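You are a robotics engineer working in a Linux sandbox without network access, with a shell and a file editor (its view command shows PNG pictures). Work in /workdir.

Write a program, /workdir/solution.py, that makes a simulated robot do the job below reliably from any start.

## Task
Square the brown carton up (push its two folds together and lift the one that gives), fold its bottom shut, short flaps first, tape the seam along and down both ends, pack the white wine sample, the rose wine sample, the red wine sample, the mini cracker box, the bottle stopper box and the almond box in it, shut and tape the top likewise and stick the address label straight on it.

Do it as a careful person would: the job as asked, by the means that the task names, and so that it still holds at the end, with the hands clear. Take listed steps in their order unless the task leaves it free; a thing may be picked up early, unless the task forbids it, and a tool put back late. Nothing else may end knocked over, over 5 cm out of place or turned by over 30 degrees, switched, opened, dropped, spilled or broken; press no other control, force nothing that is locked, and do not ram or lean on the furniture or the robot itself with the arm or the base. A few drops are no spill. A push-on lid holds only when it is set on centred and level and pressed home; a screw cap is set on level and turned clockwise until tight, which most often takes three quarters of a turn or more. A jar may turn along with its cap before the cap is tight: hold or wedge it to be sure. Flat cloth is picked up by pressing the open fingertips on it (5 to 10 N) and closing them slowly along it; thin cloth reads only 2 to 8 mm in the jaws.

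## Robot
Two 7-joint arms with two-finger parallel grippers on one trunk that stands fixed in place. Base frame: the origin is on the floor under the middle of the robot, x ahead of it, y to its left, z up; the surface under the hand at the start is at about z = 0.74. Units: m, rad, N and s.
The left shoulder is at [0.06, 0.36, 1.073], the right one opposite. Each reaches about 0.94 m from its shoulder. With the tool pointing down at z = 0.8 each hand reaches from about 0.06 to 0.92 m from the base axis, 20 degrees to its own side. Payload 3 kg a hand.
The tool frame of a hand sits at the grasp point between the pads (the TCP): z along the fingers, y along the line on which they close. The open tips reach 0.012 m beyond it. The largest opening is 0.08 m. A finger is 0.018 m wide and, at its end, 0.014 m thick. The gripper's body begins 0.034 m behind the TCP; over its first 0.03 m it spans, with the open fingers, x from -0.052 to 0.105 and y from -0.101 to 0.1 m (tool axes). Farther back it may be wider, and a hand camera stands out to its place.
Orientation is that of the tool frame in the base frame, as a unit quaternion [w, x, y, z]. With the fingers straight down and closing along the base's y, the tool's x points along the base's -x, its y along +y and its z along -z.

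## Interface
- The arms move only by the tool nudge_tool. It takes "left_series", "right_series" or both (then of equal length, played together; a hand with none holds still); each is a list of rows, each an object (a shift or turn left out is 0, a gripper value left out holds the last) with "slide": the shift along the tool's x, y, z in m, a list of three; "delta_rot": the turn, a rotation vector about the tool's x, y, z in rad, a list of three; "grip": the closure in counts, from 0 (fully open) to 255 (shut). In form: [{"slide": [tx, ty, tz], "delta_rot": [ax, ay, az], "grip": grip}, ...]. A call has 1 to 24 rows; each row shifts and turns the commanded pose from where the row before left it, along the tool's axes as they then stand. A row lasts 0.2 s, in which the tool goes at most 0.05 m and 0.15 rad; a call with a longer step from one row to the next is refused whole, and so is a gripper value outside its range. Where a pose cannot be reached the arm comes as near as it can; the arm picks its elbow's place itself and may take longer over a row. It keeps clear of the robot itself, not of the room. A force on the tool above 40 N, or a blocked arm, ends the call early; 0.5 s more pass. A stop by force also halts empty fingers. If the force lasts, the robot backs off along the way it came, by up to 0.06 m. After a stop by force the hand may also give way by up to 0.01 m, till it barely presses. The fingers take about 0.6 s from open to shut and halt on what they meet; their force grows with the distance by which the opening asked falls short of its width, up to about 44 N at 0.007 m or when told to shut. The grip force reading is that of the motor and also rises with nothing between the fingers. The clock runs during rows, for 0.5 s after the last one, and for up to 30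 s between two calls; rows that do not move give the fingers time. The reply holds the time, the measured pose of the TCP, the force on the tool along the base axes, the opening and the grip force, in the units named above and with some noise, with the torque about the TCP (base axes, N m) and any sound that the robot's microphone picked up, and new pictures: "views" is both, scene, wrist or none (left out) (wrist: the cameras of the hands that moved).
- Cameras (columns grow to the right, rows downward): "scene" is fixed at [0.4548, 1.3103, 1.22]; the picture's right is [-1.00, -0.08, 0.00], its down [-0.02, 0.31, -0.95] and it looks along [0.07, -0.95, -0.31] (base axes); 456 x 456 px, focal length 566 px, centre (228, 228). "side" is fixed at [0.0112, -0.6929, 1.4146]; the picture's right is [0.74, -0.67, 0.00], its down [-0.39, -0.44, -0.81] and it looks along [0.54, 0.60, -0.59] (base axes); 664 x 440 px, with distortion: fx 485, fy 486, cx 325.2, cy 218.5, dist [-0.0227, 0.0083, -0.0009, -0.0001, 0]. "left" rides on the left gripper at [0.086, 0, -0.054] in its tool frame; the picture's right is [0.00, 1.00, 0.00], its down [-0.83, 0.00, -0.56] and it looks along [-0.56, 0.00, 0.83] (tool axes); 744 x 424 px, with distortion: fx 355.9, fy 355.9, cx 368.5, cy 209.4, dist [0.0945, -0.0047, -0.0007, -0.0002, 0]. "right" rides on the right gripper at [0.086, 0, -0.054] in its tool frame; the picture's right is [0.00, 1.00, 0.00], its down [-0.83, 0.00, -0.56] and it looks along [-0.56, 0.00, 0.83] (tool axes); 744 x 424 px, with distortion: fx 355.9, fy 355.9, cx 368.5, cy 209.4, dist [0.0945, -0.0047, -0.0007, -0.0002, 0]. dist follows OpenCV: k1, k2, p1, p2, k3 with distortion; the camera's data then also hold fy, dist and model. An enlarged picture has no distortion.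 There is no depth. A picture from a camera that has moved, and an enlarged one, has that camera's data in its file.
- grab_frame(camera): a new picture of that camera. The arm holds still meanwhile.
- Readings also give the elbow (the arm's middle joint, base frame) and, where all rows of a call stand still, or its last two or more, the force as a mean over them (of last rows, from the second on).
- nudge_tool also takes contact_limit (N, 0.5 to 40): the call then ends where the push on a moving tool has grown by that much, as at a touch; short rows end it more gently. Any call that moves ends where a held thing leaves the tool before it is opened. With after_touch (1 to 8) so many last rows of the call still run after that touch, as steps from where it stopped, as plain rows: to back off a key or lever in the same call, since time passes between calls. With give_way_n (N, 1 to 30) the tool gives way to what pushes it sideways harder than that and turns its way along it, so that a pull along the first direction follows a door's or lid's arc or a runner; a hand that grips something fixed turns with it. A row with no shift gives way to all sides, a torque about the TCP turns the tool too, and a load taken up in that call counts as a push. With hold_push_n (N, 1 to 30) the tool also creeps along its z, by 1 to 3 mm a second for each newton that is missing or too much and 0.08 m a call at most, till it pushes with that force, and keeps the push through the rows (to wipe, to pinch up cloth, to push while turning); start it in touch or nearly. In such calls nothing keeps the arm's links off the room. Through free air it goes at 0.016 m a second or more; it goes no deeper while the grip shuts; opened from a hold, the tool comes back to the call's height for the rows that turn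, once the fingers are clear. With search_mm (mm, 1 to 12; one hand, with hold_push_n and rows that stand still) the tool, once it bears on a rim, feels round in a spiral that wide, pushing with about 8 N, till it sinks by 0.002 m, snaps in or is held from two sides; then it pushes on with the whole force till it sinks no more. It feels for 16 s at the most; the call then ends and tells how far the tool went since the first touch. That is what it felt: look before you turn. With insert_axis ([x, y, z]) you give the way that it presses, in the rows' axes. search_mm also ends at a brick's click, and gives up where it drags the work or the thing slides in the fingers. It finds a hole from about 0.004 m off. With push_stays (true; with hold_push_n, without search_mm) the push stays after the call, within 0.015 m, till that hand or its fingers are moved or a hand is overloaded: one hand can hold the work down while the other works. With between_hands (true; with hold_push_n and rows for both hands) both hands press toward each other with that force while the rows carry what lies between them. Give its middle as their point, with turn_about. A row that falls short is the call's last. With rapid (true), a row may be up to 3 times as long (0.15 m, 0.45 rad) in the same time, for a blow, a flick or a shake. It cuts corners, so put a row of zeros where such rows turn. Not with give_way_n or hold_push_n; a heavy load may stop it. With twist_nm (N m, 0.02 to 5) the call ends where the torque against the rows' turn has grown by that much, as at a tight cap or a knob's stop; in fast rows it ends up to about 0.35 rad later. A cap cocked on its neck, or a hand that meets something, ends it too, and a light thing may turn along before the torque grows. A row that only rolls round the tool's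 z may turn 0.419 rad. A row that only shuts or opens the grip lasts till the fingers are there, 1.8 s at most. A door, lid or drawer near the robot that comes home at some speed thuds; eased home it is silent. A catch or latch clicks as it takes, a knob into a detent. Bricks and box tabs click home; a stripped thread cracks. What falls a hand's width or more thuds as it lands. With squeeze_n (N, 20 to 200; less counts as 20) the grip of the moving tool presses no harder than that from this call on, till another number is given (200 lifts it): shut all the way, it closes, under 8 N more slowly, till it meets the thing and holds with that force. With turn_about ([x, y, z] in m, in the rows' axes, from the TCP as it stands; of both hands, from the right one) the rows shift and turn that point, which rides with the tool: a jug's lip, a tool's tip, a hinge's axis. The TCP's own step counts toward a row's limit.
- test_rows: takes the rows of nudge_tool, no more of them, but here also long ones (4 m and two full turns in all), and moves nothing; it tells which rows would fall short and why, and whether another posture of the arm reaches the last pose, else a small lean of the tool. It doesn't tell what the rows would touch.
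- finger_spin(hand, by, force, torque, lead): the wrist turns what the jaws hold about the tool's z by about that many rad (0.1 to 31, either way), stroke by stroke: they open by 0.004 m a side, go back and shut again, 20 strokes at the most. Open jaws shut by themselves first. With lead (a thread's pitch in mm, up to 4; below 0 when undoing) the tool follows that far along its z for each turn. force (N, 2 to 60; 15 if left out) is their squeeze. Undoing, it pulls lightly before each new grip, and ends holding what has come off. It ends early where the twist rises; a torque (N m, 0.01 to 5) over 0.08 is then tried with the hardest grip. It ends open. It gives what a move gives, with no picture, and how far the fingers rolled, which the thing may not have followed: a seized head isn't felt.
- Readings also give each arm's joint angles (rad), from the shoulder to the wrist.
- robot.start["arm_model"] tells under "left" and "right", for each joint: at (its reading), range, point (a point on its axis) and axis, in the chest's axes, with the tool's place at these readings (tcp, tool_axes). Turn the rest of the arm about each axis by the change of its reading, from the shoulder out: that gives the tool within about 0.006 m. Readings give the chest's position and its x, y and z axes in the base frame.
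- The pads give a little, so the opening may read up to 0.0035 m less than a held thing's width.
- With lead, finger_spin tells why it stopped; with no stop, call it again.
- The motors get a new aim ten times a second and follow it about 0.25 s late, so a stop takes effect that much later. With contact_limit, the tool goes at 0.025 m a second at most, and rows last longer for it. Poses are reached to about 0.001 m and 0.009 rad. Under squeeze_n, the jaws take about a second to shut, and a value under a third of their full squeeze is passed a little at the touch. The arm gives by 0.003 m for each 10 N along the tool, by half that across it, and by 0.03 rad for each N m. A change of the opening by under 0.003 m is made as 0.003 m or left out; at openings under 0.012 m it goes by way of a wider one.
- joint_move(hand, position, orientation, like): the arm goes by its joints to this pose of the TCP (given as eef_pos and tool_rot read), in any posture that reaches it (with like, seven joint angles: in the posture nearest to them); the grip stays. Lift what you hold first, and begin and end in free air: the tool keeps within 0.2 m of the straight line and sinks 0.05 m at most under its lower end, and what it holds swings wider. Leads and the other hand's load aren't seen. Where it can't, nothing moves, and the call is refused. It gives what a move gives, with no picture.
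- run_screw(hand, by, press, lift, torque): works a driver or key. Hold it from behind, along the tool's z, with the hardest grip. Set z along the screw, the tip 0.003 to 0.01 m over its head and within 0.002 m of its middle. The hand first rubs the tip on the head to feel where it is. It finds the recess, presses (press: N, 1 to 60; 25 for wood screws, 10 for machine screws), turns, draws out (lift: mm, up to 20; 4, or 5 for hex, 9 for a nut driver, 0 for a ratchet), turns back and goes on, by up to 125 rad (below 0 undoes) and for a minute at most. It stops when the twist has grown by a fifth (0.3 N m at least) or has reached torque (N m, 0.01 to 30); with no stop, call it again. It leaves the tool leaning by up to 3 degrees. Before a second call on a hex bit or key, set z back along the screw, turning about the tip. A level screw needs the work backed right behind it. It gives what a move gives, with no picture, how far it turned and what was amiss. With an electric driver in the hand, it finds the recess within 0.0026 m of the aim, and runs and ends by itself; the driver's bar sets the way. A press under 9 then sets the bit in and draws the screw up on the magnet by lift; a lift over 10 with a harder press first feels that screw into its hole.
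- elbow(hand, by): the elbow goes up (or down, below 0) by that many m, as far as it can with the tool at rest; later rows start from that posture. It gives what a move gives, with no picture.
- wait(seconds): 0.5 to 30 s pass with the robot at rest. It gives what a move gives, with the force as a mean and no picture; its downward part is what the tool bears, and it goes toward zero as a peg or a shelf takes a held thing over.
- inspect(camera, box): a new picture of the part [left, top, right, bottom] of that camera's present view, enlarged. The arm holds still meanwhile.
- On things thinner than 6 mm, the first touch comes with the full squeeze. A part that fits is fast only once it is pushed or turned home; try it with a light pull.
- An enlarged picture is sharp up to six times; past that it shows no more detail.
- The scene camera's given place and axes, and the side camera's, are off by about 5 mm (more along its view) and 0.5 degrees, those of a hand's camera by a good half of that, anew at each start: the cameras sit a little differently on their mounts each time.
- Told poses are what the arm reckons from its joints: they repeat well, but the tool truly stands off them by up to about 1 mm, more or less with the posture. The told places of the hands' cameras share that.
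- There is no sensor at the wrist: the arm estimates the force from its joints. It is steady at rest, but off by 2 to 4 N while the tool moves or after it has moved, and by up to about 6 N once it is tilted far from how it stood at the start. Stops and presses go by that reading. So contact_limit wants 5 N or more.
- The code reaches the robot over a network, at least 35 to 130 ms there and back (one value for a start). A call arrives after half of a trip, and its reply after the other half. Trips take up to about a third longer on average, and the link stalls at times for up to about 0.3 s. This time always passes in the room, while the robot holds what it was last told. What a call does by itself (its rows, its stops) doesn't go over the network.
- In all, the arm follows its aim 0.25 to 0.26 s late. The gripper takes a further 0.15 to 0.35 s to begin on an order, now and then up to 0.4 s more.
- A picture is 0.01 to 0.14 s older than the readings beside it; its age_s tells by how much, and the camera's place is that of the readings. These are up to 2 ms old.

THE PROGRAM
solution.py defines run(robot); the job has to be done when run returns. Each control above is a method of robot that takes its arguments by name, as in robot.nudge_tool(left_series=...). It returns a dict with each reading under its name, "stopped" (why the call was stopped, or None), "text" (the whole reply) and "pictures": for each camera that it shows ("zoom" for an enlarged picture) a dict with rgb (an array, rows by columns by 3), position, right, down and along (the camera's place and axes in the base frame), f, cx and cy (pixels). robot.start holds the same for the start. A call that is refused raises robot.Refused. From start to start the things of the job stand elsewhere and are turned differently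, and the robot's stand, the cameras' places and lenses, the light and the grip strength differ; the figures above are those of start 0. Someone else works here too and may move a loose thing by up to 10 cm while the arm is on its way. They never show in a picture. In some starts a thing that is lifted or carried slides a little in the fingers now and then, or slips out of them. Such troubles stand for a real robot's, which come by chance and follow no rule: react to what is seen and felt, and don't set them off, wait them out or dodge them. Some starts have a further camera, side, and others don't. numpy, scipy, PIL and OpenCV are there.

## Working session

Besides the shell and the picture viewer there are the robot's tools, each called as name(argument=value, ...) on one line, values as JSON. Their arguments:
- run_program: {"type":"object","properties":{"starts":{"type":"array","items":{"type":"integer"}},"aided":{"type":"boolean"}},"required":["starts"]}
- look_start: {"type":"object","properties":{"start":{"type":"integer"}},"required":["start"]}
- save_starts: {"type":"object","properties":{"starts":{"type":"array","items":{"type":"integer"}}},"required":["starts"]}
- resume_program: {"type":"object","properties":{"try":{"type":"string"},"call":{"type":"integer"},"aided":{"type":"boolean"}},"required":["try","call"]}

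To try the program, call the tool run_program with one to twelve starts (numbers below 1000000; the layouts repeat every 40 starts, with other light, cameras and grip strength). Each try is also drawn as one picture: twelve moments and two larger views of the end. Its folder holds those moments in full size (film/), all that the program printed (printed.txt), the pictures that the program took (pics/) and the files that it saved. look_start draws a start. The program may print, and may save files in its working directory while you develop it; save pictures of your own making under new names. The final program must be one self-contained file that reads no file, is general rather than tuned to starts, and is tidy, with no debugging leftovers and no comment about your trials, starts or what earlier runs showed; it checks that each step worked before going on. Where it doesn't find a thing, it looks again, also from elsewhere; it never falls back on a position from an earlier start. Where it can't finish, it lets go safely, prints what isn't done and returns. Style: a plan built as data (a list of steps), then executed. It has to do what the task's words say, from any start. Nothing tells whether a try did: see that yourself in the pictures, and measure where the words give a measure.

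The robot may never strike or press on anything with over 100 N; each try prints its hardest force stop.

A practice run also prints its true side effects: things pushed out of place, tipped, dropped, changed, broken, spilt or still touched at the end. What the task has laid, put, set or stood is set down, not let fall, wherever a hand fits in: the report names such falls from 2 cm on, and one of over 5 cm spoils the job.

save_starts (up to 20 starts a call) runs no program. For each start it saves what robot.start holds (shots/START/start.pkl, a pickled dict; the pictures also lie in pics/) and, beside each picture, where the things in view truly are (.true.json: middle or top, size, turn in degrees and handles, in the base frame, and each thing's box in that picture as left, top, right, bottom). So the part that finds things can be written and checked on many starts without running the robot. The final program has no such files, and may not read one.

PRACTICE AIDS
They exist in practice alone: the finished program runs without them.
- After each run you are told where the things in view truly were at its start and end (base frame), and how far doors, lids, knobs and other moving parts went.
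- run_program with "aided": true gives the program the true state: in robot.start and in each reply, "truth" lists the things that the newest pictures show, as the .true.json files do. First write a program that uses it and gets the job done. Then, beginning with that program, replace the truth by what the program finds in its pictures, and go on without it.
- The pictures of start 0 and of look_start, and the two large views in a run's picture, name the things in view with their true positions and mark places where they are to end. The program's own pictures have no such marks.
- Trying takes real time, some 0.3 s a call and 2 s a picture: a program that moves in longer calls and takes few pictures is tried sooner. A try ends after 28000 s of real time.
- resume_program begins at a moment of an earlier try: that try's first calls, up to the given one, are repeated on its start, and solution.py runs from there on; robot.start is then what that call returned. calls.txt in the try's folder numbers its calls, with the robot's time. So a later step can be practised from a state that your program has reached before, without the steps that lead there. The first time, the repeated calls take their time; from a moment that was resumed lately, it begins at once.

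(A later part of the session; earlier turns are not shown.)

```bash
cd /workdir; cat src/a_geometry.py src/b_arm.py src/c_rig.py
```

```text
"""Square up a flat carton, tape its bottom, pack six things, tape its top and label it."""
import math
from contextlib import suppress
from dataclasses import dataclass, field, replace
from functools import cache
from itertools import product

import cv2
import numpy as np
from scipy.ndimage import correlate1d, minimum_filter1d
from scipy.optimize import least_squares
from scipy.spatial.transform import Rotation

LEFT, RIGHT = "left", "right"
HANDS = (LEFT, RIGHT)
OTHER = {LEFT: RIGHT, RIGHT: LEFT}
SIDE = {LEFT: 1.0, RIGHT: -1.0}
AHEAD, ACROSS, UP = np.eye(3)
SHOULDER = {hand: np.array([0.06, 0.36 * SIDE[hand], 0]) for hand in HANDS}
TABLE = 0.74


class Trouble(Exception):
    """A step did not do what it should."""


class Unseen(Trouble):
    """A thing was not found from anywhere."""


# ---------------------------------------------------------------- geometry
# Angles are in degrees unless a name says otherwise. A pose is (position, rotation matrix).

def vec(*values):
    return np.array(values, float)


def unit(v):
    return v / (np.linalg.norm(v, axis=-1, keepdims=True) + 1e-12)


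def sin(degrees):
    return math.sin(math.radians(degrees))


def cos(degrees):
    return math.cos(math.radians(degrees))


def heading(degrees):
    return vec(cos(degrees), sin(degrees), 0)


def bearing(v):
    return math.degrees(math.atan2(v[1], v[0]))


def wrap(degrees, period=360):
    return (degrees + period / 2) % period - period / 2


def at_height(p, z):
    return vec(p[0], p[1], z)


def turn(axis, degrees):
    return Rotation.from_rotvec(unit(axis) * math.radians(degrees)).as_matrix()


def from_rotvec(v):
    return Rotation.from_rotvec(v).as_matrix()


def to_rotvec(matrix):
    return Rotation.from_matrix(matrix).as_rotvec()


def aimed(fingers, camera):
    """The tool's rotation with the fingers along one direction and the camera toward another."""
    z = unit(fingers)
    x = unit(camera - z * (camera @ z))
    return np.column_stack([x, np.cross(z, x), z])


def leaning(toward, degrees, camera):
    """The tool pointing down, its wrist leaning toward a level direction."""
    return aimed(-UP * cos(degrees) - toward * sin(degrees), camera)


def moved(pose, shift):
    return pose[0] + shift, pose[1]


def between(a, b, share):
    return a[0] + (b[0] - a[0]) * share, a[1] @ from_rotvec(to_rotvec(a[1].T @ b[1]) * share)


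def apart(a, b):
    """The distance (m) and the angle (rad) between two poses."""
    return np.linalg.norm(a[0] - b[0]), np.linalg.norm(to_rotvec(a[1].T @ b[1]))


def span(first, last, step):
    """Values after the first up to the last, at most a step apart."""
    return np.linspace(first, last, max(1, math.ceil(abs(last - first) / step - 1e-9)) + 1)[1:]


def in_steps(poses, pace, swing):
    """The poses after the first on a way, at most a pace (m) and a swing (rad) apart."""
    return [between(a, b, share) for a, b in zip(poses, poses[1:]) for distance, angle in [apart(a, b)]
            for share in span(0, 1, 1 / max(1, distance / pace, angle / swing))]


def stretch(hand, p):
    """How far a point lies from a shoulder, seen from above."""
    return math.dist(p[:2], SHOULDER[hand][:2])


def grid(*lines):
    """All combinations of some lists of values, one in each row."""
    return np.stack(np.meshgrid(*lines), -1).reshape(-1, len(lines)).astype(float)

# ---------------------------------------------------------------- arm kinematics

class Arm:
    """The kinematics of one arm, worked out for many postures at once."""

    def __init__(self, start, hand):
        model = start["arm_model"][hand]
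        origin, axes = np.array(start["chest position"]), np.array(start["chest axes"]).T
        self.side = SIDE[hand]
        self.zero = np.array(model["at"])
        self.low, self.high = np.array(model["range"]).T
        self.low[3] = 0.55  # the elbow is never quite stretched
        self.points = np.array(model["point"]) @ axes.T + origin
        self.axes = np.array([unit(axes @ axis) for axis in model["axis"]])
        self.tcp = axes @ model["tcp"] + origin
        self.tool = axes @ np.array(model["tool_axes"]).T
        self.cross = np.array([np.cross(axis, -np.eye(3)) for axis in self.axes])
        low = vec(-1.6, -1.2, -1.8, 0.6, -2.4, 0.2, self.low[6])
        high = vec(1.6, 1.4, 1.8, 2.8, 2.4, 2.6, self.high[6])
        self.seeds = np.random.default_rng(0).uniform(low, high, (120, 7))

    def chain(self, q):
        """The tool's positions and rotations, and each joint's point and axis."""
        rotation, offset = np.tile(np.eye(3), (len(q), 1, 1)), np.zeros((len(q), 3))
        points, axes = [], []
        for i, k in enumerate(self.cross):
            point = rotation @ self.points[i] + offset
            points.append(point)
            axes.append(rotation @ self.axes[i])
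            angle = (q[:, i] - self.zero[i])[:, None, None]
            rotation = rotation @ (np.eye(3) + np.sin(angle) * k + (1 - np.cos(angle)) * (k @ k))
            offset = point - rotation @ self.points[i]
        return rotation @ self.tcp + offset, rotation @ self.tool, np.stack(points, 1), np.stack(axes, 1)

    def play(self, q):
        return np.minimum(q - self.low, self.high - q)

    def solve(self, q, pose, rounds):
        """Postures near q that reach the pose, easing off the joint limits, and what each misses it by."""
        for _ in range(rounds):
            p, rotation, points, axes = self.chain(q)
            error = np.hstack([pose[0] - p, 0.3 * to_rotvec(pose[1] @ rotation.transpose(0, 2, 1))])
            jacobian = np.concatenate([np.cross(axes, p[:, None] - points), 0.3 * axes], 2)
            damping = 1e-4 + 0.3 * (error ** 2).sum(1)
            square = jacobian.transpose(0, 2, 1) @ jacobian + damping[:, None, None] * np.eye(6)
            ease = 0.2 * np.sign(self.low + self.high - 2 * q) * np.maximum(0, 0.4 - self.play(q))
            rest = error - np.einsum("nji,nj->ni", jacobian, ease)
            step = ease + (jacobian @ np.linalg.solve(square, rest[..., None]))[..., 0]
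            q = np.clip(q + step, self.low, self.high)
        return q, np.linalg.norm(error, axis=1)

    def balls(self, q):
        """The middles of balls that fill the forearm from the elbow on, the wrist's housing and the hand."""
        p, rotation, points, axes = self.chain(q)
        elbow, wrist = points[:, 3], points[:, 5]
        forearm = [elbow + (wrist - elbow) * share for share in np.linspace(0, 1, 6)]
        hand = [p - rotation[:, :, 2] * back for back in (0.24, 0.17, 0.1)]
        return np.stack(forearm + [wrist + 0.085 * axes[:, 5]] + hand, 1)

    def comfort(self, q, miss, others):
        """Above zero for postures that reach with play at the joints and keep off the table and the other arm."""
        balls = self.balls(q)[:, :7]
        x, y, z = balls[:, 0].T
        lacking = [1.05 - z, 0.16 - self.side * y, -0.12 - x, 0.27 - np.hypot(x, y), TABLE + 0.125 - balls[..., 2].min(1)]
        cramped = (4, 3, 3, 3, 6) @ np.maximum(lacking, 0)
        if others is not None:
            cramped += np.maximum(0, 0.19 - np.linalg.norm(balls[:, :6, None] - others, axis=3).min((1, 2))) * 6
        return np.minimum(self.play(q).min(1), 0.45) - cramped - 100 * np.maximum(0, miss - 0.001)

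    def plan(self, way, now=None, others=None):
        """The best posture in which to begin a way of poses, and its least comfort along the way."""
        q, miss = self.solve(self.seeds if now is None else np.vstack([now, self.seeds]), way[0], 30)
        score = self.comfort(q, miss, others)
        kept = np.argsort(-score)[:40]
        first, q, score = q[kept], q[kept], score[kept]
        for pose in in_steps(way, 0.08, 0.3):
            q, miss = self.solve(q, pose, 5)
            score = np.minimum(score, self.comfort(q, miss, others))
        effort = 0.02 * np.abs(first[:, [0, 2, 4]]).sum(1)
        if now is not None:
            effort += 0.01 * np.abs(first - now).sum(1)
        best = np.argmax(score - effort)
        return first[best], score[best]


# ---------------------------------------------------------------- moving the robot

TIP = 0.012
OPEN = 0.08
FREE = 1.06
REST = {hand: (vec(0.42, 0.46 * SIDE[hand], 1.14), aimed(-UP, -AHEAD)) for hand in HANDS}


def rising(hand, pose, z):
    """Two poses that lead up to a height: straight up, and then a little nearer if the arm is far out."""
    nearer = unit(at_height(SHOULDER[hand] - pose[0], 0)) * np.interp(stretch(hand, pose[0]), [0.7, 0.78], [0, 0.05])
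    return [moved(pose, 0.56 * (z - pose[0][2]) * UP), moved(pose, (z - pose[0][2]) * UP + nearer)]


class Rig:
    """The robot's controls, with poses in the base frame."""

    def __init__(self, robot):
        self.robot = robot
        self.reading = robot.start
        self.arms = {hand: Arm(robot.start, hand) for hand in HANDS}
        self.aim = {hand: self.pose(hand) for hand in HANDS}

    def pose(self, hand):
        w, x, y, z = self.reading[hand + "_tool_rot"]
        return np.array(self.reading[hand + "_eef_pos"]), Rotation.from_quat([x, y, z, w]).as_matrix()

    def force(self, hand):
        return np.array(self.reading[hand + "_contact_force"])

    def width(self, hand):
        return self.reading[hand + "_grip_width"]

    def holds(self, hand):
        return self.reading[hand + "_gripper_force"] > 0.9 and self.width(hand) > 0.012

    def joints(self, hand):
        return np.array(self.reading[hand + "_joint angles"])

    def call(self, control, **arguments):
        self.reading = getattr(self.robot, control)(**arguments)
        if self.reading["stopped"]:
            self.aim = {hand: self.pose(hand) for hand in HANDS}
        return self.reading["stopped"]

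    def wait(self, seconds):
        self.call("wait", seconds=seconds)

    def grip(self, openings, squeeze=None):
        """Opens or shuts hands, given as {hand: opening}; a squeeze holds until the next one is given."""
        rows = {hand + "_series": [{"grip": round(255 * (1 - opening / OPEN))}] for hand, opening in openings.items()}
        self.call("nudge_tool", **rows, **({"squeeze_n": squeeze} if squeeze else {}))

    def stations(self, ways, pace, swing):
        """The ways cut into rows, each a {hand: pose}."""
        rows, here = [], {hand: self.aim[hand] for hand in ways}
        for poses in zip(*ways.values()):
            there = dict(zip(ways, poses))
            steps = [apart(here[hand], there[hand]) for hand in ways]
            count = max(1, *(max(distance / pace, angle / swing) for distance, angle in steps))
            rows += [{hand: between(here[hand], there[hand], share) for hand in ways}
                     for share in span(0, 1, 1 / count)]
            here = there
        return rows

    def follow(self, ways, pace=0.045, swing=0.14, gently=False, pressing=False, touch=None, **options):
        """Takes the hands along {hand: poses} together. With touch (N), tells whether they met something."""
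        if touch:
            options["contact_limit"] = touch
        rows = self.stations(ways, pace, swing)
        size = 20 if gently else 24
        for first in range(0, len(rows), size):
            part = rows[first:first + size]
            if gently:
                part = self.eased(part)
            series = {hand + "_series": self.series(hand, [row[hand] for row in part]) for hand in ways}
            stopped = self.call("nudge_tool", **series, **options)
            if stopped and touch and "as much as was asked" in stopped:
                return True
            if stopped:
                raise Trouble(stopped)
            for hand in ways:
                distance, angle = apart(self.pose(hand), self.aim[hand])
                short = (distance > 0.016 or angle > 0.07 + 0.04 * pressing) and "hold_push_n" not in options
                if short or not (pressing or touch):
                    self.aim[hand] = self.pose(hand)
                if short:
                    raise Trouble(f"the {hand} hand fell short by {distance:.3f} m and {angle:.2f} rad")
        return False

    def eased(self, rows):
        """The rows with the first and the last cut up, for a soft start and stop."""
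        def part(a, b, share):
            return {hand: between(a[hand], b[hand], share) for hand in b}

        if len(rows) == 1:
            rows = [part(self.aim, rows[0], 0.5), rows[0]]
        return ([part(self.aim, rows[0], share) for share in (0.15, 0.5)] + rows[:-1]
                + [part(rows[-2], rows[-1], share) for share in (0.5, 0.85)] + rows[-1:])

    def series(self, hand, poses):
        rows = []
        for p, rotation in poses:
            p0, rotation0 = self.aim[hand]
            rows.append({"slide": (rotation0.T @ (p - p0)).tolist(),
                         "delta_rot": to_rotvec(rotation0.T @ rotation).tolist()})
            self.aim[hand] = p, rotation
        return rows

    def move(self, hand, *poses, **options):
        return self.follow({hand: poses}, **options)

    def shift(self, hand, *shifts, **options):
        """Moves a hand by one shift after another."""
        return self.move(hand, *(moved(self.aim[hand], shift) for shift in np.cumsum(shifts, 0)), **options)

    def rise(self, hand, z):
        """Lifts a hand to a height, if it is lower."""
        if self.aim[hand][0][2] < z - 0.005:
            self.move(hand, *rising(hand, self.aim[hand], z))

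    def swing(self, hand, pose, *then):
        """Goes through free air by the joints, into a posture that suits the poses that come next."""
        if not self.swung(hand, [pose, *then]):
            self.swung(hand, [REST[hand]])
            if not self.swung(hand, [pose, *then]):
                self.move(hand, pose)

    def swung(self, hand, way):
        other = self.arms[OTHER[hand]].balls(self.joints(OTHER[hand])[None])[0]
        posture, comfort = self.arms[hand].plan(way, self.joints(hand), other)
        if comfort < 0.15: log('  COMFORT', hand, '%.2f' % comfort)  # dev
        x, y, z, w = Rotation.from_matrix(way[0][1]).as_quat().tolist()
        try:
            stopped = self.call("joint_move", hand=hand, position=way[0][0].tolist(), orientation=[w, x, y, z],
                                like=posture.tolist())
        except self.robot.Refused:
            log('  REFUSED', hand, way[0][0], sys.exc_info()[1])  # dev
            return False
        self.aim[hand] = self.pose(hand)
        if stopped:
            raise Trouble(stopped)
        return True

    def rest(self, *hands):
        for hand in hands:
            if sum(apart(self.aim[hand], REST[hand])) > 0.03:
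                self.rise(hand, FREE)
                self.swing(hand, REST[hand])

    def comfort(self, hand, way):
        return self.arms[hand].plan(way)[1]
```

```bash
cd /workdir; cat src/d_things.py src/g_carry.py
```

```text
# ---------------------------------------------------------------- the things of the job

@dataclass(frozen=True, eq=False)
class Shape:
    """A thing as it lies: its paint, the faces that bear it, and blocks (least and most corner) that it fills.

    It is looked for at the yaws, and taken as found if its outline matches so well.
    A hand takes it at the grip, across the width that it has there, or drags it by pressing on the top.
    """
    paint: tuple
    faces: np.ndarray
    blocks: tuple
    yaws: range = range(0, 180, 10)
    match: float = 0.4
    grip: np.ndarray = None
    width: float = 0.0
    top: np.ndarray = None

    @property
    def size(self):
        return np.ptp(np.reshape(self.blocks, (-1, 3)), axis=0)


@dataclass
class Place:
    """Where a thing is: its middle and the bearing of its length."""
    middle: np.ndarray
    yaw: float
    shape: Shape = None

    @property
    def along(self):
        return heading(self.yaw)

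    @property
    def across(self):
        return heading(self.yaw + 90)

    @property
    def axes(self):
        return np.column_stack([self.along, self.across, UP])

    def at(self, along=0.0, across=0.0, up=0.0):
        return self.middle + self.axes @ (along, across, up)

    def outer(self, points):
        """Points given in the thing's own axes, in the base frame."""
        return points @ self.axes.T + self.middle

    def inner(self, points):
        return (points - self.middle) @ self.axes


def block_faces(least, most):
    """The top and the sides of a block."""
    (x0, y0, z0), (x1, y1, z1) = least, most
    foot, top = (np.array([(x0, y0, z), (x1, y0, z), (x1, y1, z), (x0, y1, z)]) for z in (z0, z1))
    sides = np.stack([foot, np.roll(foot, 1, 0), np.roll(top, 1, 0), top], 1)
    return np.concatenate([[top], sides]) if z1 > z0 else top[None]


def disc_faces(middle, radius):
    return np.array([[middle + radius * heading(a + b) for b in (0, 20, 180, 200)] for a in range(0, 180, 20)])


def lying(paint, *size):
    """The shapes of a small box: on its broad side, on its narrow side and on its end."""
    def shape(length, width, height):
        block = (-length / 2, -width / 2, 0.001), (length / 2, width / 2, height)
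        return Shape(paint, block_faces(*block), (block,), grip=(height - 0.003) * UP, width=width, top=height * UP)

    a, b, c = size
    return [shape(*sides) for sides in dict.fromkeys([(a, b, c), (a, c, b), (b, c, a)])]


def fallen_gun(roll, pitch, shown, grip, top):
    """The tape gun after a fall: rolled about its length, its nose raised, and so many degrees of its spool in sight."""
    rotation = turn(ACROSS, -pitch) @ turn(AHEAD, roll)
    cuts = [[SPOOL + 0.0535 * heading(90 + side * angle) + 0.024 * z * UP for side, z in ((1, 1), (-1, 1), (-1, -1), (1, -1))]
            for angle in np.linspace(8, shown / 2, 8)]
    spool = np.array([[a[i - 1], a[i], b[i], b[i - 1]] for a, b in zip(cuts, cuts[1:]) for i in range(4)] + cuts[::7])
    handle, nose = block_faces(HANDLE[0], (-0.04, *HANDLE[1][1:])), block_faces(*GUN_BLOCKS[2])
    lift = -(spool @ rotation[2]).min() * UP
    handle, spool, nose, grip, top = (points @ rotation.T + lift for points in (handle, spool, nose, grip, top))
    plate = block_faces((-0.04, -0.036, 0), (0.09, 0.022, 0.003)) @ rotation.T + lift
    blocks = tuple((tuple(part.min((0, 1))), tuple(part.max((0, 1)))) for part in (handle, spool, nose, plate))
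    return Shape((RED, ORANGE), np.concatenate([handle, spool]), blocks, range(0, 360, 5), 0.45, grip, 0.024, top)


LENGTH, WIDTH, DEPTH, FLAP = 0.241, 0.172, 0.101, 0.086
CORNER = LENGTH / 2 + 0.002
BOTTOM_UP, UPRIGHT = TABLE + DEPTH + FLAP, TABLE + DEPTH + 0.002
GRIP = vec(-0.036, -0.018, 0.043)
SPOOL, ROLLER, ROLLER_RADIUS = vec(0.036, 0.009, 0.029), vec(0.141, -0.0505, 0.029), 0.012
HANDLE = (-0.152, -0.0285, 0.015), (-0.023, -0.0075, 0.042)
GUN_BLOCKS = HANDLE, ((-0.018, -0.045, 0), (0.09, 0.063, 0.058)), ((0.09, -0.063, 0), (0.154, -0.007, 0.056))
IN_HAND = np.diag([-1.0, 1.0, -1.0])

# A colour is the range of each tone, measured from the table's own. A paint is one colour or several.
ANY = (-9, 9)
CARD = (-1.2, 0.7), (0.11, 0.36), (0.19, 0.52)
PAPER = (0.22, 9), (-0.08, 0.15), (-0.05, 0.25)
CREAM = (0.05, 9), (-0.04, 0.2), (0.03, 0.3)
BLACK = (-9, -0.4), (-0.12, 0.17), (-0.07, 0.5)
GOLD = ANY, (-0.05, 0.16), (0.15, 0.7)
RED = ANY, (0.5, 9), (-0.05, 0.35)
ORANGE = ANY, (0.3, 0.7), (0.45, 9)
GLARE = (0.42, 9), (-0.08, 0.15), (-0.07, 0.25)

GUN, FRAIL = "tape gun", "mini cracker box"
FLAT_GUN = Shape(RED, np.concatenate([block_faces(*HANDLE), disc_faces(SPOOL + 0.025 * UP, 0.036)]), GUN_BLOCKS,
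                 range(0, 360, 5), 0.7, GRIP, 0.022, vec(0.02, 0, 0.056))
UPTURNED_GUN = fallen_gun(180, 0, 152, (-0.135, -0.018, 0.027), (0.02, -0.005, 0))
GUN_ON_ROLLER = fallen_gun(90, 6.5, 344, (-0.095, -0.008, 0.029), (-0.08, -0.008, 0.029))
GUN_ON_ROLL = fallen_gun(-90, 21, 344, (-0.09, -0.024, 0.029), (-0.08, -0.029, 0.029))
TUMBLED_GUN = Shape((RED, ORANGE), disc_faces(0.05 * UP, 0.04), (((-0.06, -0.06, 0), (0.06, 0.06, 0.11)),), range(1), 0,
                    top=0.115 * UP)
TABLE_TOP = (-0.4, -0.68, 0), (0.4, 0.68, 0)
BLANK = (-0.2035, -0.1368, 0.009), (0.2035, 0.1368, 0.009)
SHAPES = {
    "table": [Shape(((-0.55, 0.5), (-0.05, 0.05), (-0.06, 0.06)), block_faces(*TABLE_TOP), (TABLE_TOP,), range(-30, 31, 3))],
    "carton": [Shape(CARD, block_faces(*BLANK), (((-0.205, -0.137, 0), (0.205, 0.137, 0.013)),), range(0, 180, 4))],
    GUN: [FLAT_GUN, UPTURNED_GUN, GUN_ON_ROLLER, GUN_ON_ROLL, TUMBLED_GUN],
    "leaflet": [Shape((CREAM, CARD),
                      np.array([[(x, -0.21, 0), (x, 0.21, 0), (0.092, 0.21, 0.195), (0.092, -0.21, 0.195)] for x in (0, 0.185)]),
                      tuple(((0.47 * z, -0.212, 0), (0.195, 0.212, z + 0.025)) for z in np.arange(0, 0.25, 0.04)),
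                      range(-40, 41, 4))],
    "label": [Shape(PAPER, block_faces((-0.0575, -0.0385, 0.075), (0.0575, 0.0385, 0.075)),
                    (((-0.034, -0.06, 0), (0.086, 0.06, 0.075)), ((-0.057, -0.038, 0.07), (0, 0.038, 0.075))),
                    range(-80, 81, 10))],
    FRAIL: lying((ANY, (0, 0.33), (0.55, 9)), 0.085, 0.042, 0.034),
    "white wine sample": lying((ANY, (-9, -0.13), (0.05, 9)), 0.1, 0.036, 0.036),
    "red wine sample": lying(((-9, 0), (0.4, 9), (-0.25, 0.1)), 0.1, 0.036, 0.036),
    "rose wine sample": lying(((-0.35, 9), (0.2, 0.55), (-0.17, 0.08)), 0.1, 0.036, 0.036),
    "almond box": lying((ANY, (-9, -0.04), (-9, -0.1)), 0.068, 0.042, 0.03),
    "bottle stopper box": lying((BLACK, GOLD, GLARE), 0.072, 0.032, 0.032),
}


def box_at(middle, yaw, hinges):
    """The standing box. Its middle is at the height of the upper flaps' hinges; its block leaves it a little play."""
    return Place(at_height(middle, hinges), yaw, Shape(CARD, None, (((-0.133, -0.098, -0.19), (0.133, 0.098, 0.095)),)))


@dataclass(frozen=True)
class Item:
    """A thing to pack: where along the box and how high the hand lets go, and how far from the middle it is shoved."""
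    name: str
    along: float
    height: float
    shove: float


ITEMS = [
    Item("white wine sample", 0.0245, 0.796, 0.062),
    Item("rose wine sample", -0.0255, 0.785, 0.062),
    Item("red wine sample", 0.0245, 0.796, 0.043),
    Item(FRAIL, -0.0255, 0.787, 0.038),
    Item("bottle stopper box", 0.002, 0.781, 0),
    Item("almond box", 0.0, 0.795, 0),
]
MOVABLE = [GUN] + [item.name for item in ITEMS]


# ---------------------------------------------------------------- room
# What moves is filled with balls, each a row of x, y, z and radius.

HAND_BALLS = np.array(
    [(0, y, z, 0.023) for y in np.linspace(-0.082, 0.082, 9) for z in (-0.057, -0.09)]
    + [(0.0845, 0, -0.054, 0.02), (0.05, 0, -0.085, 0.015), (-0.036, 0, -0.052, 0.018), (0, -0.065, -0.118, 0.025)]
    + [(0, 0, z, 0.046) for z in (-0.13, -0.17, -0.21, -0.25)])


def finger_balls(opening):
    return np.array([(0, side * (opening / 2 + out), z, 0.009) for side in (1, -1)
                     for out, z in ((0.007, 0.003), (0.009, -0.01), (0.013, -0.022), (0.017, -0.034))])


def carried(balls, *poses):
    """Balls given in the tool's axes, at each of the tool's poses."""
    return np.vstack([np.column_stack([balls[:, :3] @ rotation.T + p, balls[:, 3]]) for p, rotation in poses])


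def hand_balls(opening, *poses):
    return carried(np.vstack([HAND_BALLS, finger_balls(opening)]), *poses)


@cache
def block_balls(least, most, step=0.025):
    """Points that fill a block."""
    return grid(*(np.append(first, span(first, last, step)) for first, last in zip(least, most)), 0)


def place_balls(place):
    return carried(np.vstack([block_balls(*block) for block in place.shape.blocks]), (place.middle, place.axes))


@dataclass
class Stage:
    """What a part of the job takes: ways of the hands, each as (hand, opening, poses), and balls for what they move."""
    ways: list
    loads: list = ()

    def balls(self):
        return np.vstack([*self.loads, *(hand_balls(opening, *poses) for _, opening, poses in self.ways)])

    def comfort(self, rig, needed=0.0):
        """The least comfort of the arms, or the first that is less than needed."""
        least = np.inf
        for hand, _, poses in self.ways:
            least = min(least, rig.comfort(hand, poses))
            if least < needed:
                break
        return least


def room(balls, places):
    """The least gap between balls and things, 0.05 at most, and below zero where they cut into each other."""
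    gap = 0.05
    for place in places:
        near = balls[np.hypot(balls[:, 0] - place.middle[0], balls[:, 1] - place.middle[1]) < place.shape.size.max() + 0.06]
        points = place.inner(near[:, :3])
        for least, most in place.shape.blocks:
            x, y, z = np.maximum(least - points, points - most).T
            outside = np.sqrt(np.maximum(x, 0) ** 2 + np.maximum(y, 0) ** 2 + np.maximum(z, 0) ** 2)
            gap = (outside + np.minimum(np.maximum(np.maximum(x, y), z), 0) - near[:, 3]).min(initial=gap)
    return gap


def behind(points, place, eye):
    """Which points a thing of one block hides from an eye."""
    ends = [(corner - place.inner(eye)) / ((points - eye) @ place.axes + 1e-12) for corner in place.shape.blocks[0]]
    return np.minimum(*ends).max(-1) < np.maximum(*ends).min(-1, initial=1)


def covered(points, place, margin):
    """Which points lie over or under a thing, or within a margin of that."""
    flat = place.inner(points)[..., :2]
    return np.any([np.maximum(least[:2] - flat, flat - most[:2]).max(-1) < margin
                   for least, most in place.shape.blocks], 0)


# ---------------------------------------------------------------- taking things and setting them down

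@dataclass(frozen=True)
class Hold:
    """How a hand takes a thing across its width: at which end the camera is, how far off its grip, how tilted."""
    hand: str
    end: int
    offset: float
    pitch: float = 0
    roll: float = 0
    margin: float = 0.011

    def pose(self, place):
        rotation = turn(place.across, self.pitch) @ turn(place.along, self.roll) @ aimed(-UP, self.end * place.along)
        deeper = 0.01 * max(abs(sin(self.pitch)), abs(sin(self.roll)))
        return place.outer(place.shape.grip - (self.end * self.offset, 0, deeper)), rotation

    @property
    def level(self):
        """The hold as it is once the pads have rolled the thing square to themselves."""
        return replace(self, roll=0)

    def opening(self, place):
        return place.shape.width + 2 * self.margin

    def way(self, place):
        """Four poses that lead from free air down to the thing."""
        pose = self.pose(place)
        return [*rising(self.hand, pose, FREE)[::-1], moved(pose, 0.05 * UP), pose]

    def twist(self, pose):
        """How far the wrist is wound from the middle of its range."""
        return wrap(bearing(pose[1][:, 0]) - bearing(pose[0] - SHOULDER[self.hand]) - 135 * SIDE[self.hand])

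    def onward(self, place, goal):
        """The poses that take the thing on to a goal, if there is one, turning the way round that the wrist can."""
        def wound(pose):
            return bearing(pose[0] - SHOULDER[self.hand]) + self.twist(pose)

        if goal is None:
            return []
        first = moved(self.pose(place), 0.045 * UP)
        if goal[1][2, 2] > -0.3:
            ahead = turn(UP, np.clip(wrap(place.yaw), -25, 25) - place.yaw) @ first[1]
            return self.onward(place, (first[0], ahead)) + [goal]
        yaw = wound(goal) - wound(first)
        unwound = goal[0], turn(UP, -yaw) @ goal[1]
        return [(p, turn(UP, share * yaw) @ rotation) for share in np.linspace(0, 1, 4)
                for p, rotation in [between(first, unwound, share)]]

    def suits(self, rig, place, others, goal=None):
        balls = hand_balls(self.opening(place), *self.way(place))
        return (abs(self.twist(self.pose(place))) < 150 and (balls[:, 2] - balls[:, 3]).min() > TABLE + 0.003
                and room(balls, [place]) > 0 and room(balls, others) > (0.001 if place.shape in SHAPES[GUN] else 0.003)
                and rig.comfort(self.hand, self.way(place) + self.onward(place, goal)) > 0.1)


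GUN_HOLD = Hold(RIGHT, -1, 0, margin=0.014)
PACKING_HOLDS = [Hold(LEFT, end, offset, margin=margin) for margin in (0.011, 0.007) for offset in (0.005, 0.018)
                 for end in (-1, 1)]
MOVING_HOLDS = sorted((Hold(hand, end, offset, pitch, roll, margin) for hand in HANDS for end in (-1, 1)
                       for offset in (0, 0.018, -0.018) for pitch in (0, 15, -15, 30, -30, 45, -45)
                       for roll in (0, 15, -15, 27, -27) for margin in (0.011, 0.007)),
                      key=lambda hold: abs(hold.pitch) + 2 * abs(hold.roll) + 600 * abs(hold.offset) - 5000 * hold.margin
                      + 200 * (hold.hand == RIGHT))
GUN_HOLDS = [GUN_HOLD, *sorted((hold for hold in MOVING_HOLDS if not hold.offset), key=lambda hold: hold.hand == LEFT)]


def first_hold(job, name, holds, goal=None):
    place, others = job.eyes.places[name], job.eyes.others(name)
    return next((hold for hold in holds if hold.suits(job.rig, place, others, goal)), None)


def approach(job, hold, place, goal):
    """Brings an open hand over a thing, in a posture from which it can carry the thing to a goal."""
    rig, way = job.rig, hold.way(place)
    if np.linalg.norm(rig.aim[OTHER[hold.hand]][0] - way[0][0]) < 0.4:
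        rig.rest(OTHER[hold.hand])
    rig.rise(hold.hand, FREE)
    rig.grip({hold.hand: hold.opening(place)})
    rig.swing(hold.hand, *way, *hold.onward(place, goal))
    rig.move(hold.hand, way[1])


def grip_lightly(rig, hand, width):
    """Closes the jaws in short strokes, each ending a little narrower, till they just bear on a frail thing."""
    rig.grip({hand: width + 0.006}, squeeze=200)
    for gap in (0.0015, 0, -0.0006, -0.0009):
        rig.grip({hand: width + gap + 0.004})
        rig.grip({hand: width + gap})
        if rig.reading[hand + "_gripper_force"] > 1.4:
            return


def take(job, name, holds, goal):
    """Grips a thing with the first of some holds that suits, and tells which; None if it turns out that none does."""
    rig, eyes, shape = job.rig, job.eyes, job.eyes.places[name].shape
    for _ in range(5):
        seen, hold = eyes.places[name], first_hold(job, name, holds, goal)
        if not hold or (name == GUN and seen.shape is not shape):
            return None
        hand = hold.hand
        log('   ', name, *vars(hold).values())  # dev
        approach(job, hold, seen, goal)
        view = eyes.view(hand)
        rig.move(hand, hold.way(seen)[2])
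        place = eyes.locate(name, view, eyes.view(hand))
        place.yaw = seen.yaw + wrap(place.yaw - seen.yaw, place.shape.yaws.stop)
        if place.shape is not seen.shape or np.linalg.norm(place.middle - seen.middle) > 0.01 or abs(place.yaw - seen.yaw) > 10:
            continue
        if rig.aim[hand][0][2] > FREE:
            approach(job, hold, place, goal)
        *_, near, grasp = hold.way(place)
        rig.move(hand, near, moved(grasp, 0.03 * UP), pace=0.01)
        if rig.move(hand, grasp, pace=0.004, touch=8):
            continue
        if name == FRAIL:
            grip_lightly(rig, hand, place.shape.width)
        else:
            rig.grip({hand: 0}, squeeze=200 if shape is FLAT_GUN else 20)
        if name == FRAIL: log('    frail', rig.width(hand), rig.reading[hand + "_gripper_force"])  # dev
        if rig.holds(hand) and abs(rig.width(hand) - place.shape.width) < 0.008:
            job.held = name, hold
            return hold
        rig.grip({hand: hold.opening(place)})
    raise Trouble(f"the {name} was not caught")


def low_way(job, poses):
    """A way for the hand that holds something, lifted just clear of all things, so that its load cannot fall far."""
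    name, hold = job.held
    place, others = job.eyes.places[name], job.eyes.others(name)
    p, rotation = hold.pose(place)
    load = np.vstack([HAND_BALLS, finger_balls(place.shape.width), carried(place_balls(place), (-p @ rotation, rotation.T))])
    way, lifts = poses[:1] + in_steps(poses, 0.02, 0.12), []
    for pose in way:
        balls = carried(load, pose)
        least = max(0, TABLE + 0.045 - (balls[:, 2] - balls[:, 3]).min())
        lifts.append(next(lift for lift in least + np.arange(0, 1, 0.01) if room(balls + (0, 0, lift, 0), others) > 0.012))
    steps = np.abs(np.arange(len(way)) - np.arange(len(way))[:, None])
    return [moved(pose, lift * UP) for pose, lift in zip(way, (lifts - 0.05 * np.maximum(0, steps - 1)).max(1))]


def carry(job, *poses):
    """Takes what a hand holds through some poses, or over them where things are in the way."""
    hand = job.held[1].hand
    job.rig.move(hand, *low_way(job, [job.rig.aim[hand], *poses]), gently=True, pace=0.028)


def put_at(job, place):
    """Carries what a hand holds to a place, lowers it till it is felt to stand, and looks how it has come to lie."""
    rig, name, hold = job.rig, job.held[0], job.held[1].level
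    *above, _, pose = hold.way(place)
    carry(job, *hold.onward(place, rig.aim[hold.hand])[::-1])
    rig.move(hold.hand, moved(pose, 0.02 * UP), gently=True)
    rig.move(hold.hand, moved(pose, -0.003 * UP * (name != FRAIL)), pace=0.002, touch=6)
    rig.grip({hold.hand: hold.opening(place)})
    job.eyes.places[name], job.held = place, None
    rig.move(hold.hand, *above[::-1])
    job.eyes.locate(name, job.eyes.view(hold.hand))


def dragging_ways(job, name):
    """Ways for a hand's fingertips down onto a thing and on toward free room, the freest first, each with its hand."""
    place, others = job.eyes.places[name], job.eyes.others(name)
    top, haven = place.outer(place.shape.top + TIP * UP), vec(0.56, -0.36 if name == GUN else 0.45, TABLE)
    directions = [heading(place.yaw + angle) for angle in range(0, 360, 45)]

    def shifted(shift):
        return replace(place, middle=place.middle + shift)

    def freedom(way):
        gaps = [room(place_balls(shifted(reach * way)), others) for reach in (0.02, 0.05, 0.1)]
        return sum(gaps) - 0.2 * math.dist(top + 0.1 * way, haven)

    for way in sorted(directions, key=freedom, reverse=True)[:3]:
        for lean, toward, end, hand in product((0, 20, 35), directions, (1, -1), HANDS):
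            first = top, leaning(toward, lean, end * toward)
            poses = [*rising(hand, first, FREE)[::-1], moved(first, 0.03 * UP), first, moved(first, 0.1 * way)]
            balls = hand_balls(0, *in_steps(poses, 0.04, 1))
            if (covered(poses[-1][0], job.eyes.places["table"], -0.05) and room(balls, others) > -0.008
                    and room(carried(HAND_BALLS, first), [place]) > 0 and job.rig.comfort(hand, poses) > 0.1):
                yield hand, poses


def drag_thing(job, name):
    """Draws a thing that no hand can take toward free room. Tells whether there was a way to try that."""
    rig = job.rig
    for hand, poses in dragging_ways(job, name):
        _, over, near, first, last = poses
        log('    drag', name, hand, first[0], last[0], first[1][:, 2])  # dev
        rig.rest(OTHER[hand])
        rig.rise(hand, FREE)
        rig.grip({hand: 0})
        rig.swing(hand, *poses)
        rig.move(hand, over, near, pace=0.02)
        if rig.move(hand, (at_height(first[0], TABLE + 0.03), first[1]), pace=0.002, touch=6):
            rig.shift(hand, last[0] - first[0], pace=0.005, hold_push_n=7)
        rig.shift(hand, -0.03 * first[1][:, 2])
        job.eyes.locate(name)
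        return True
    return False
```

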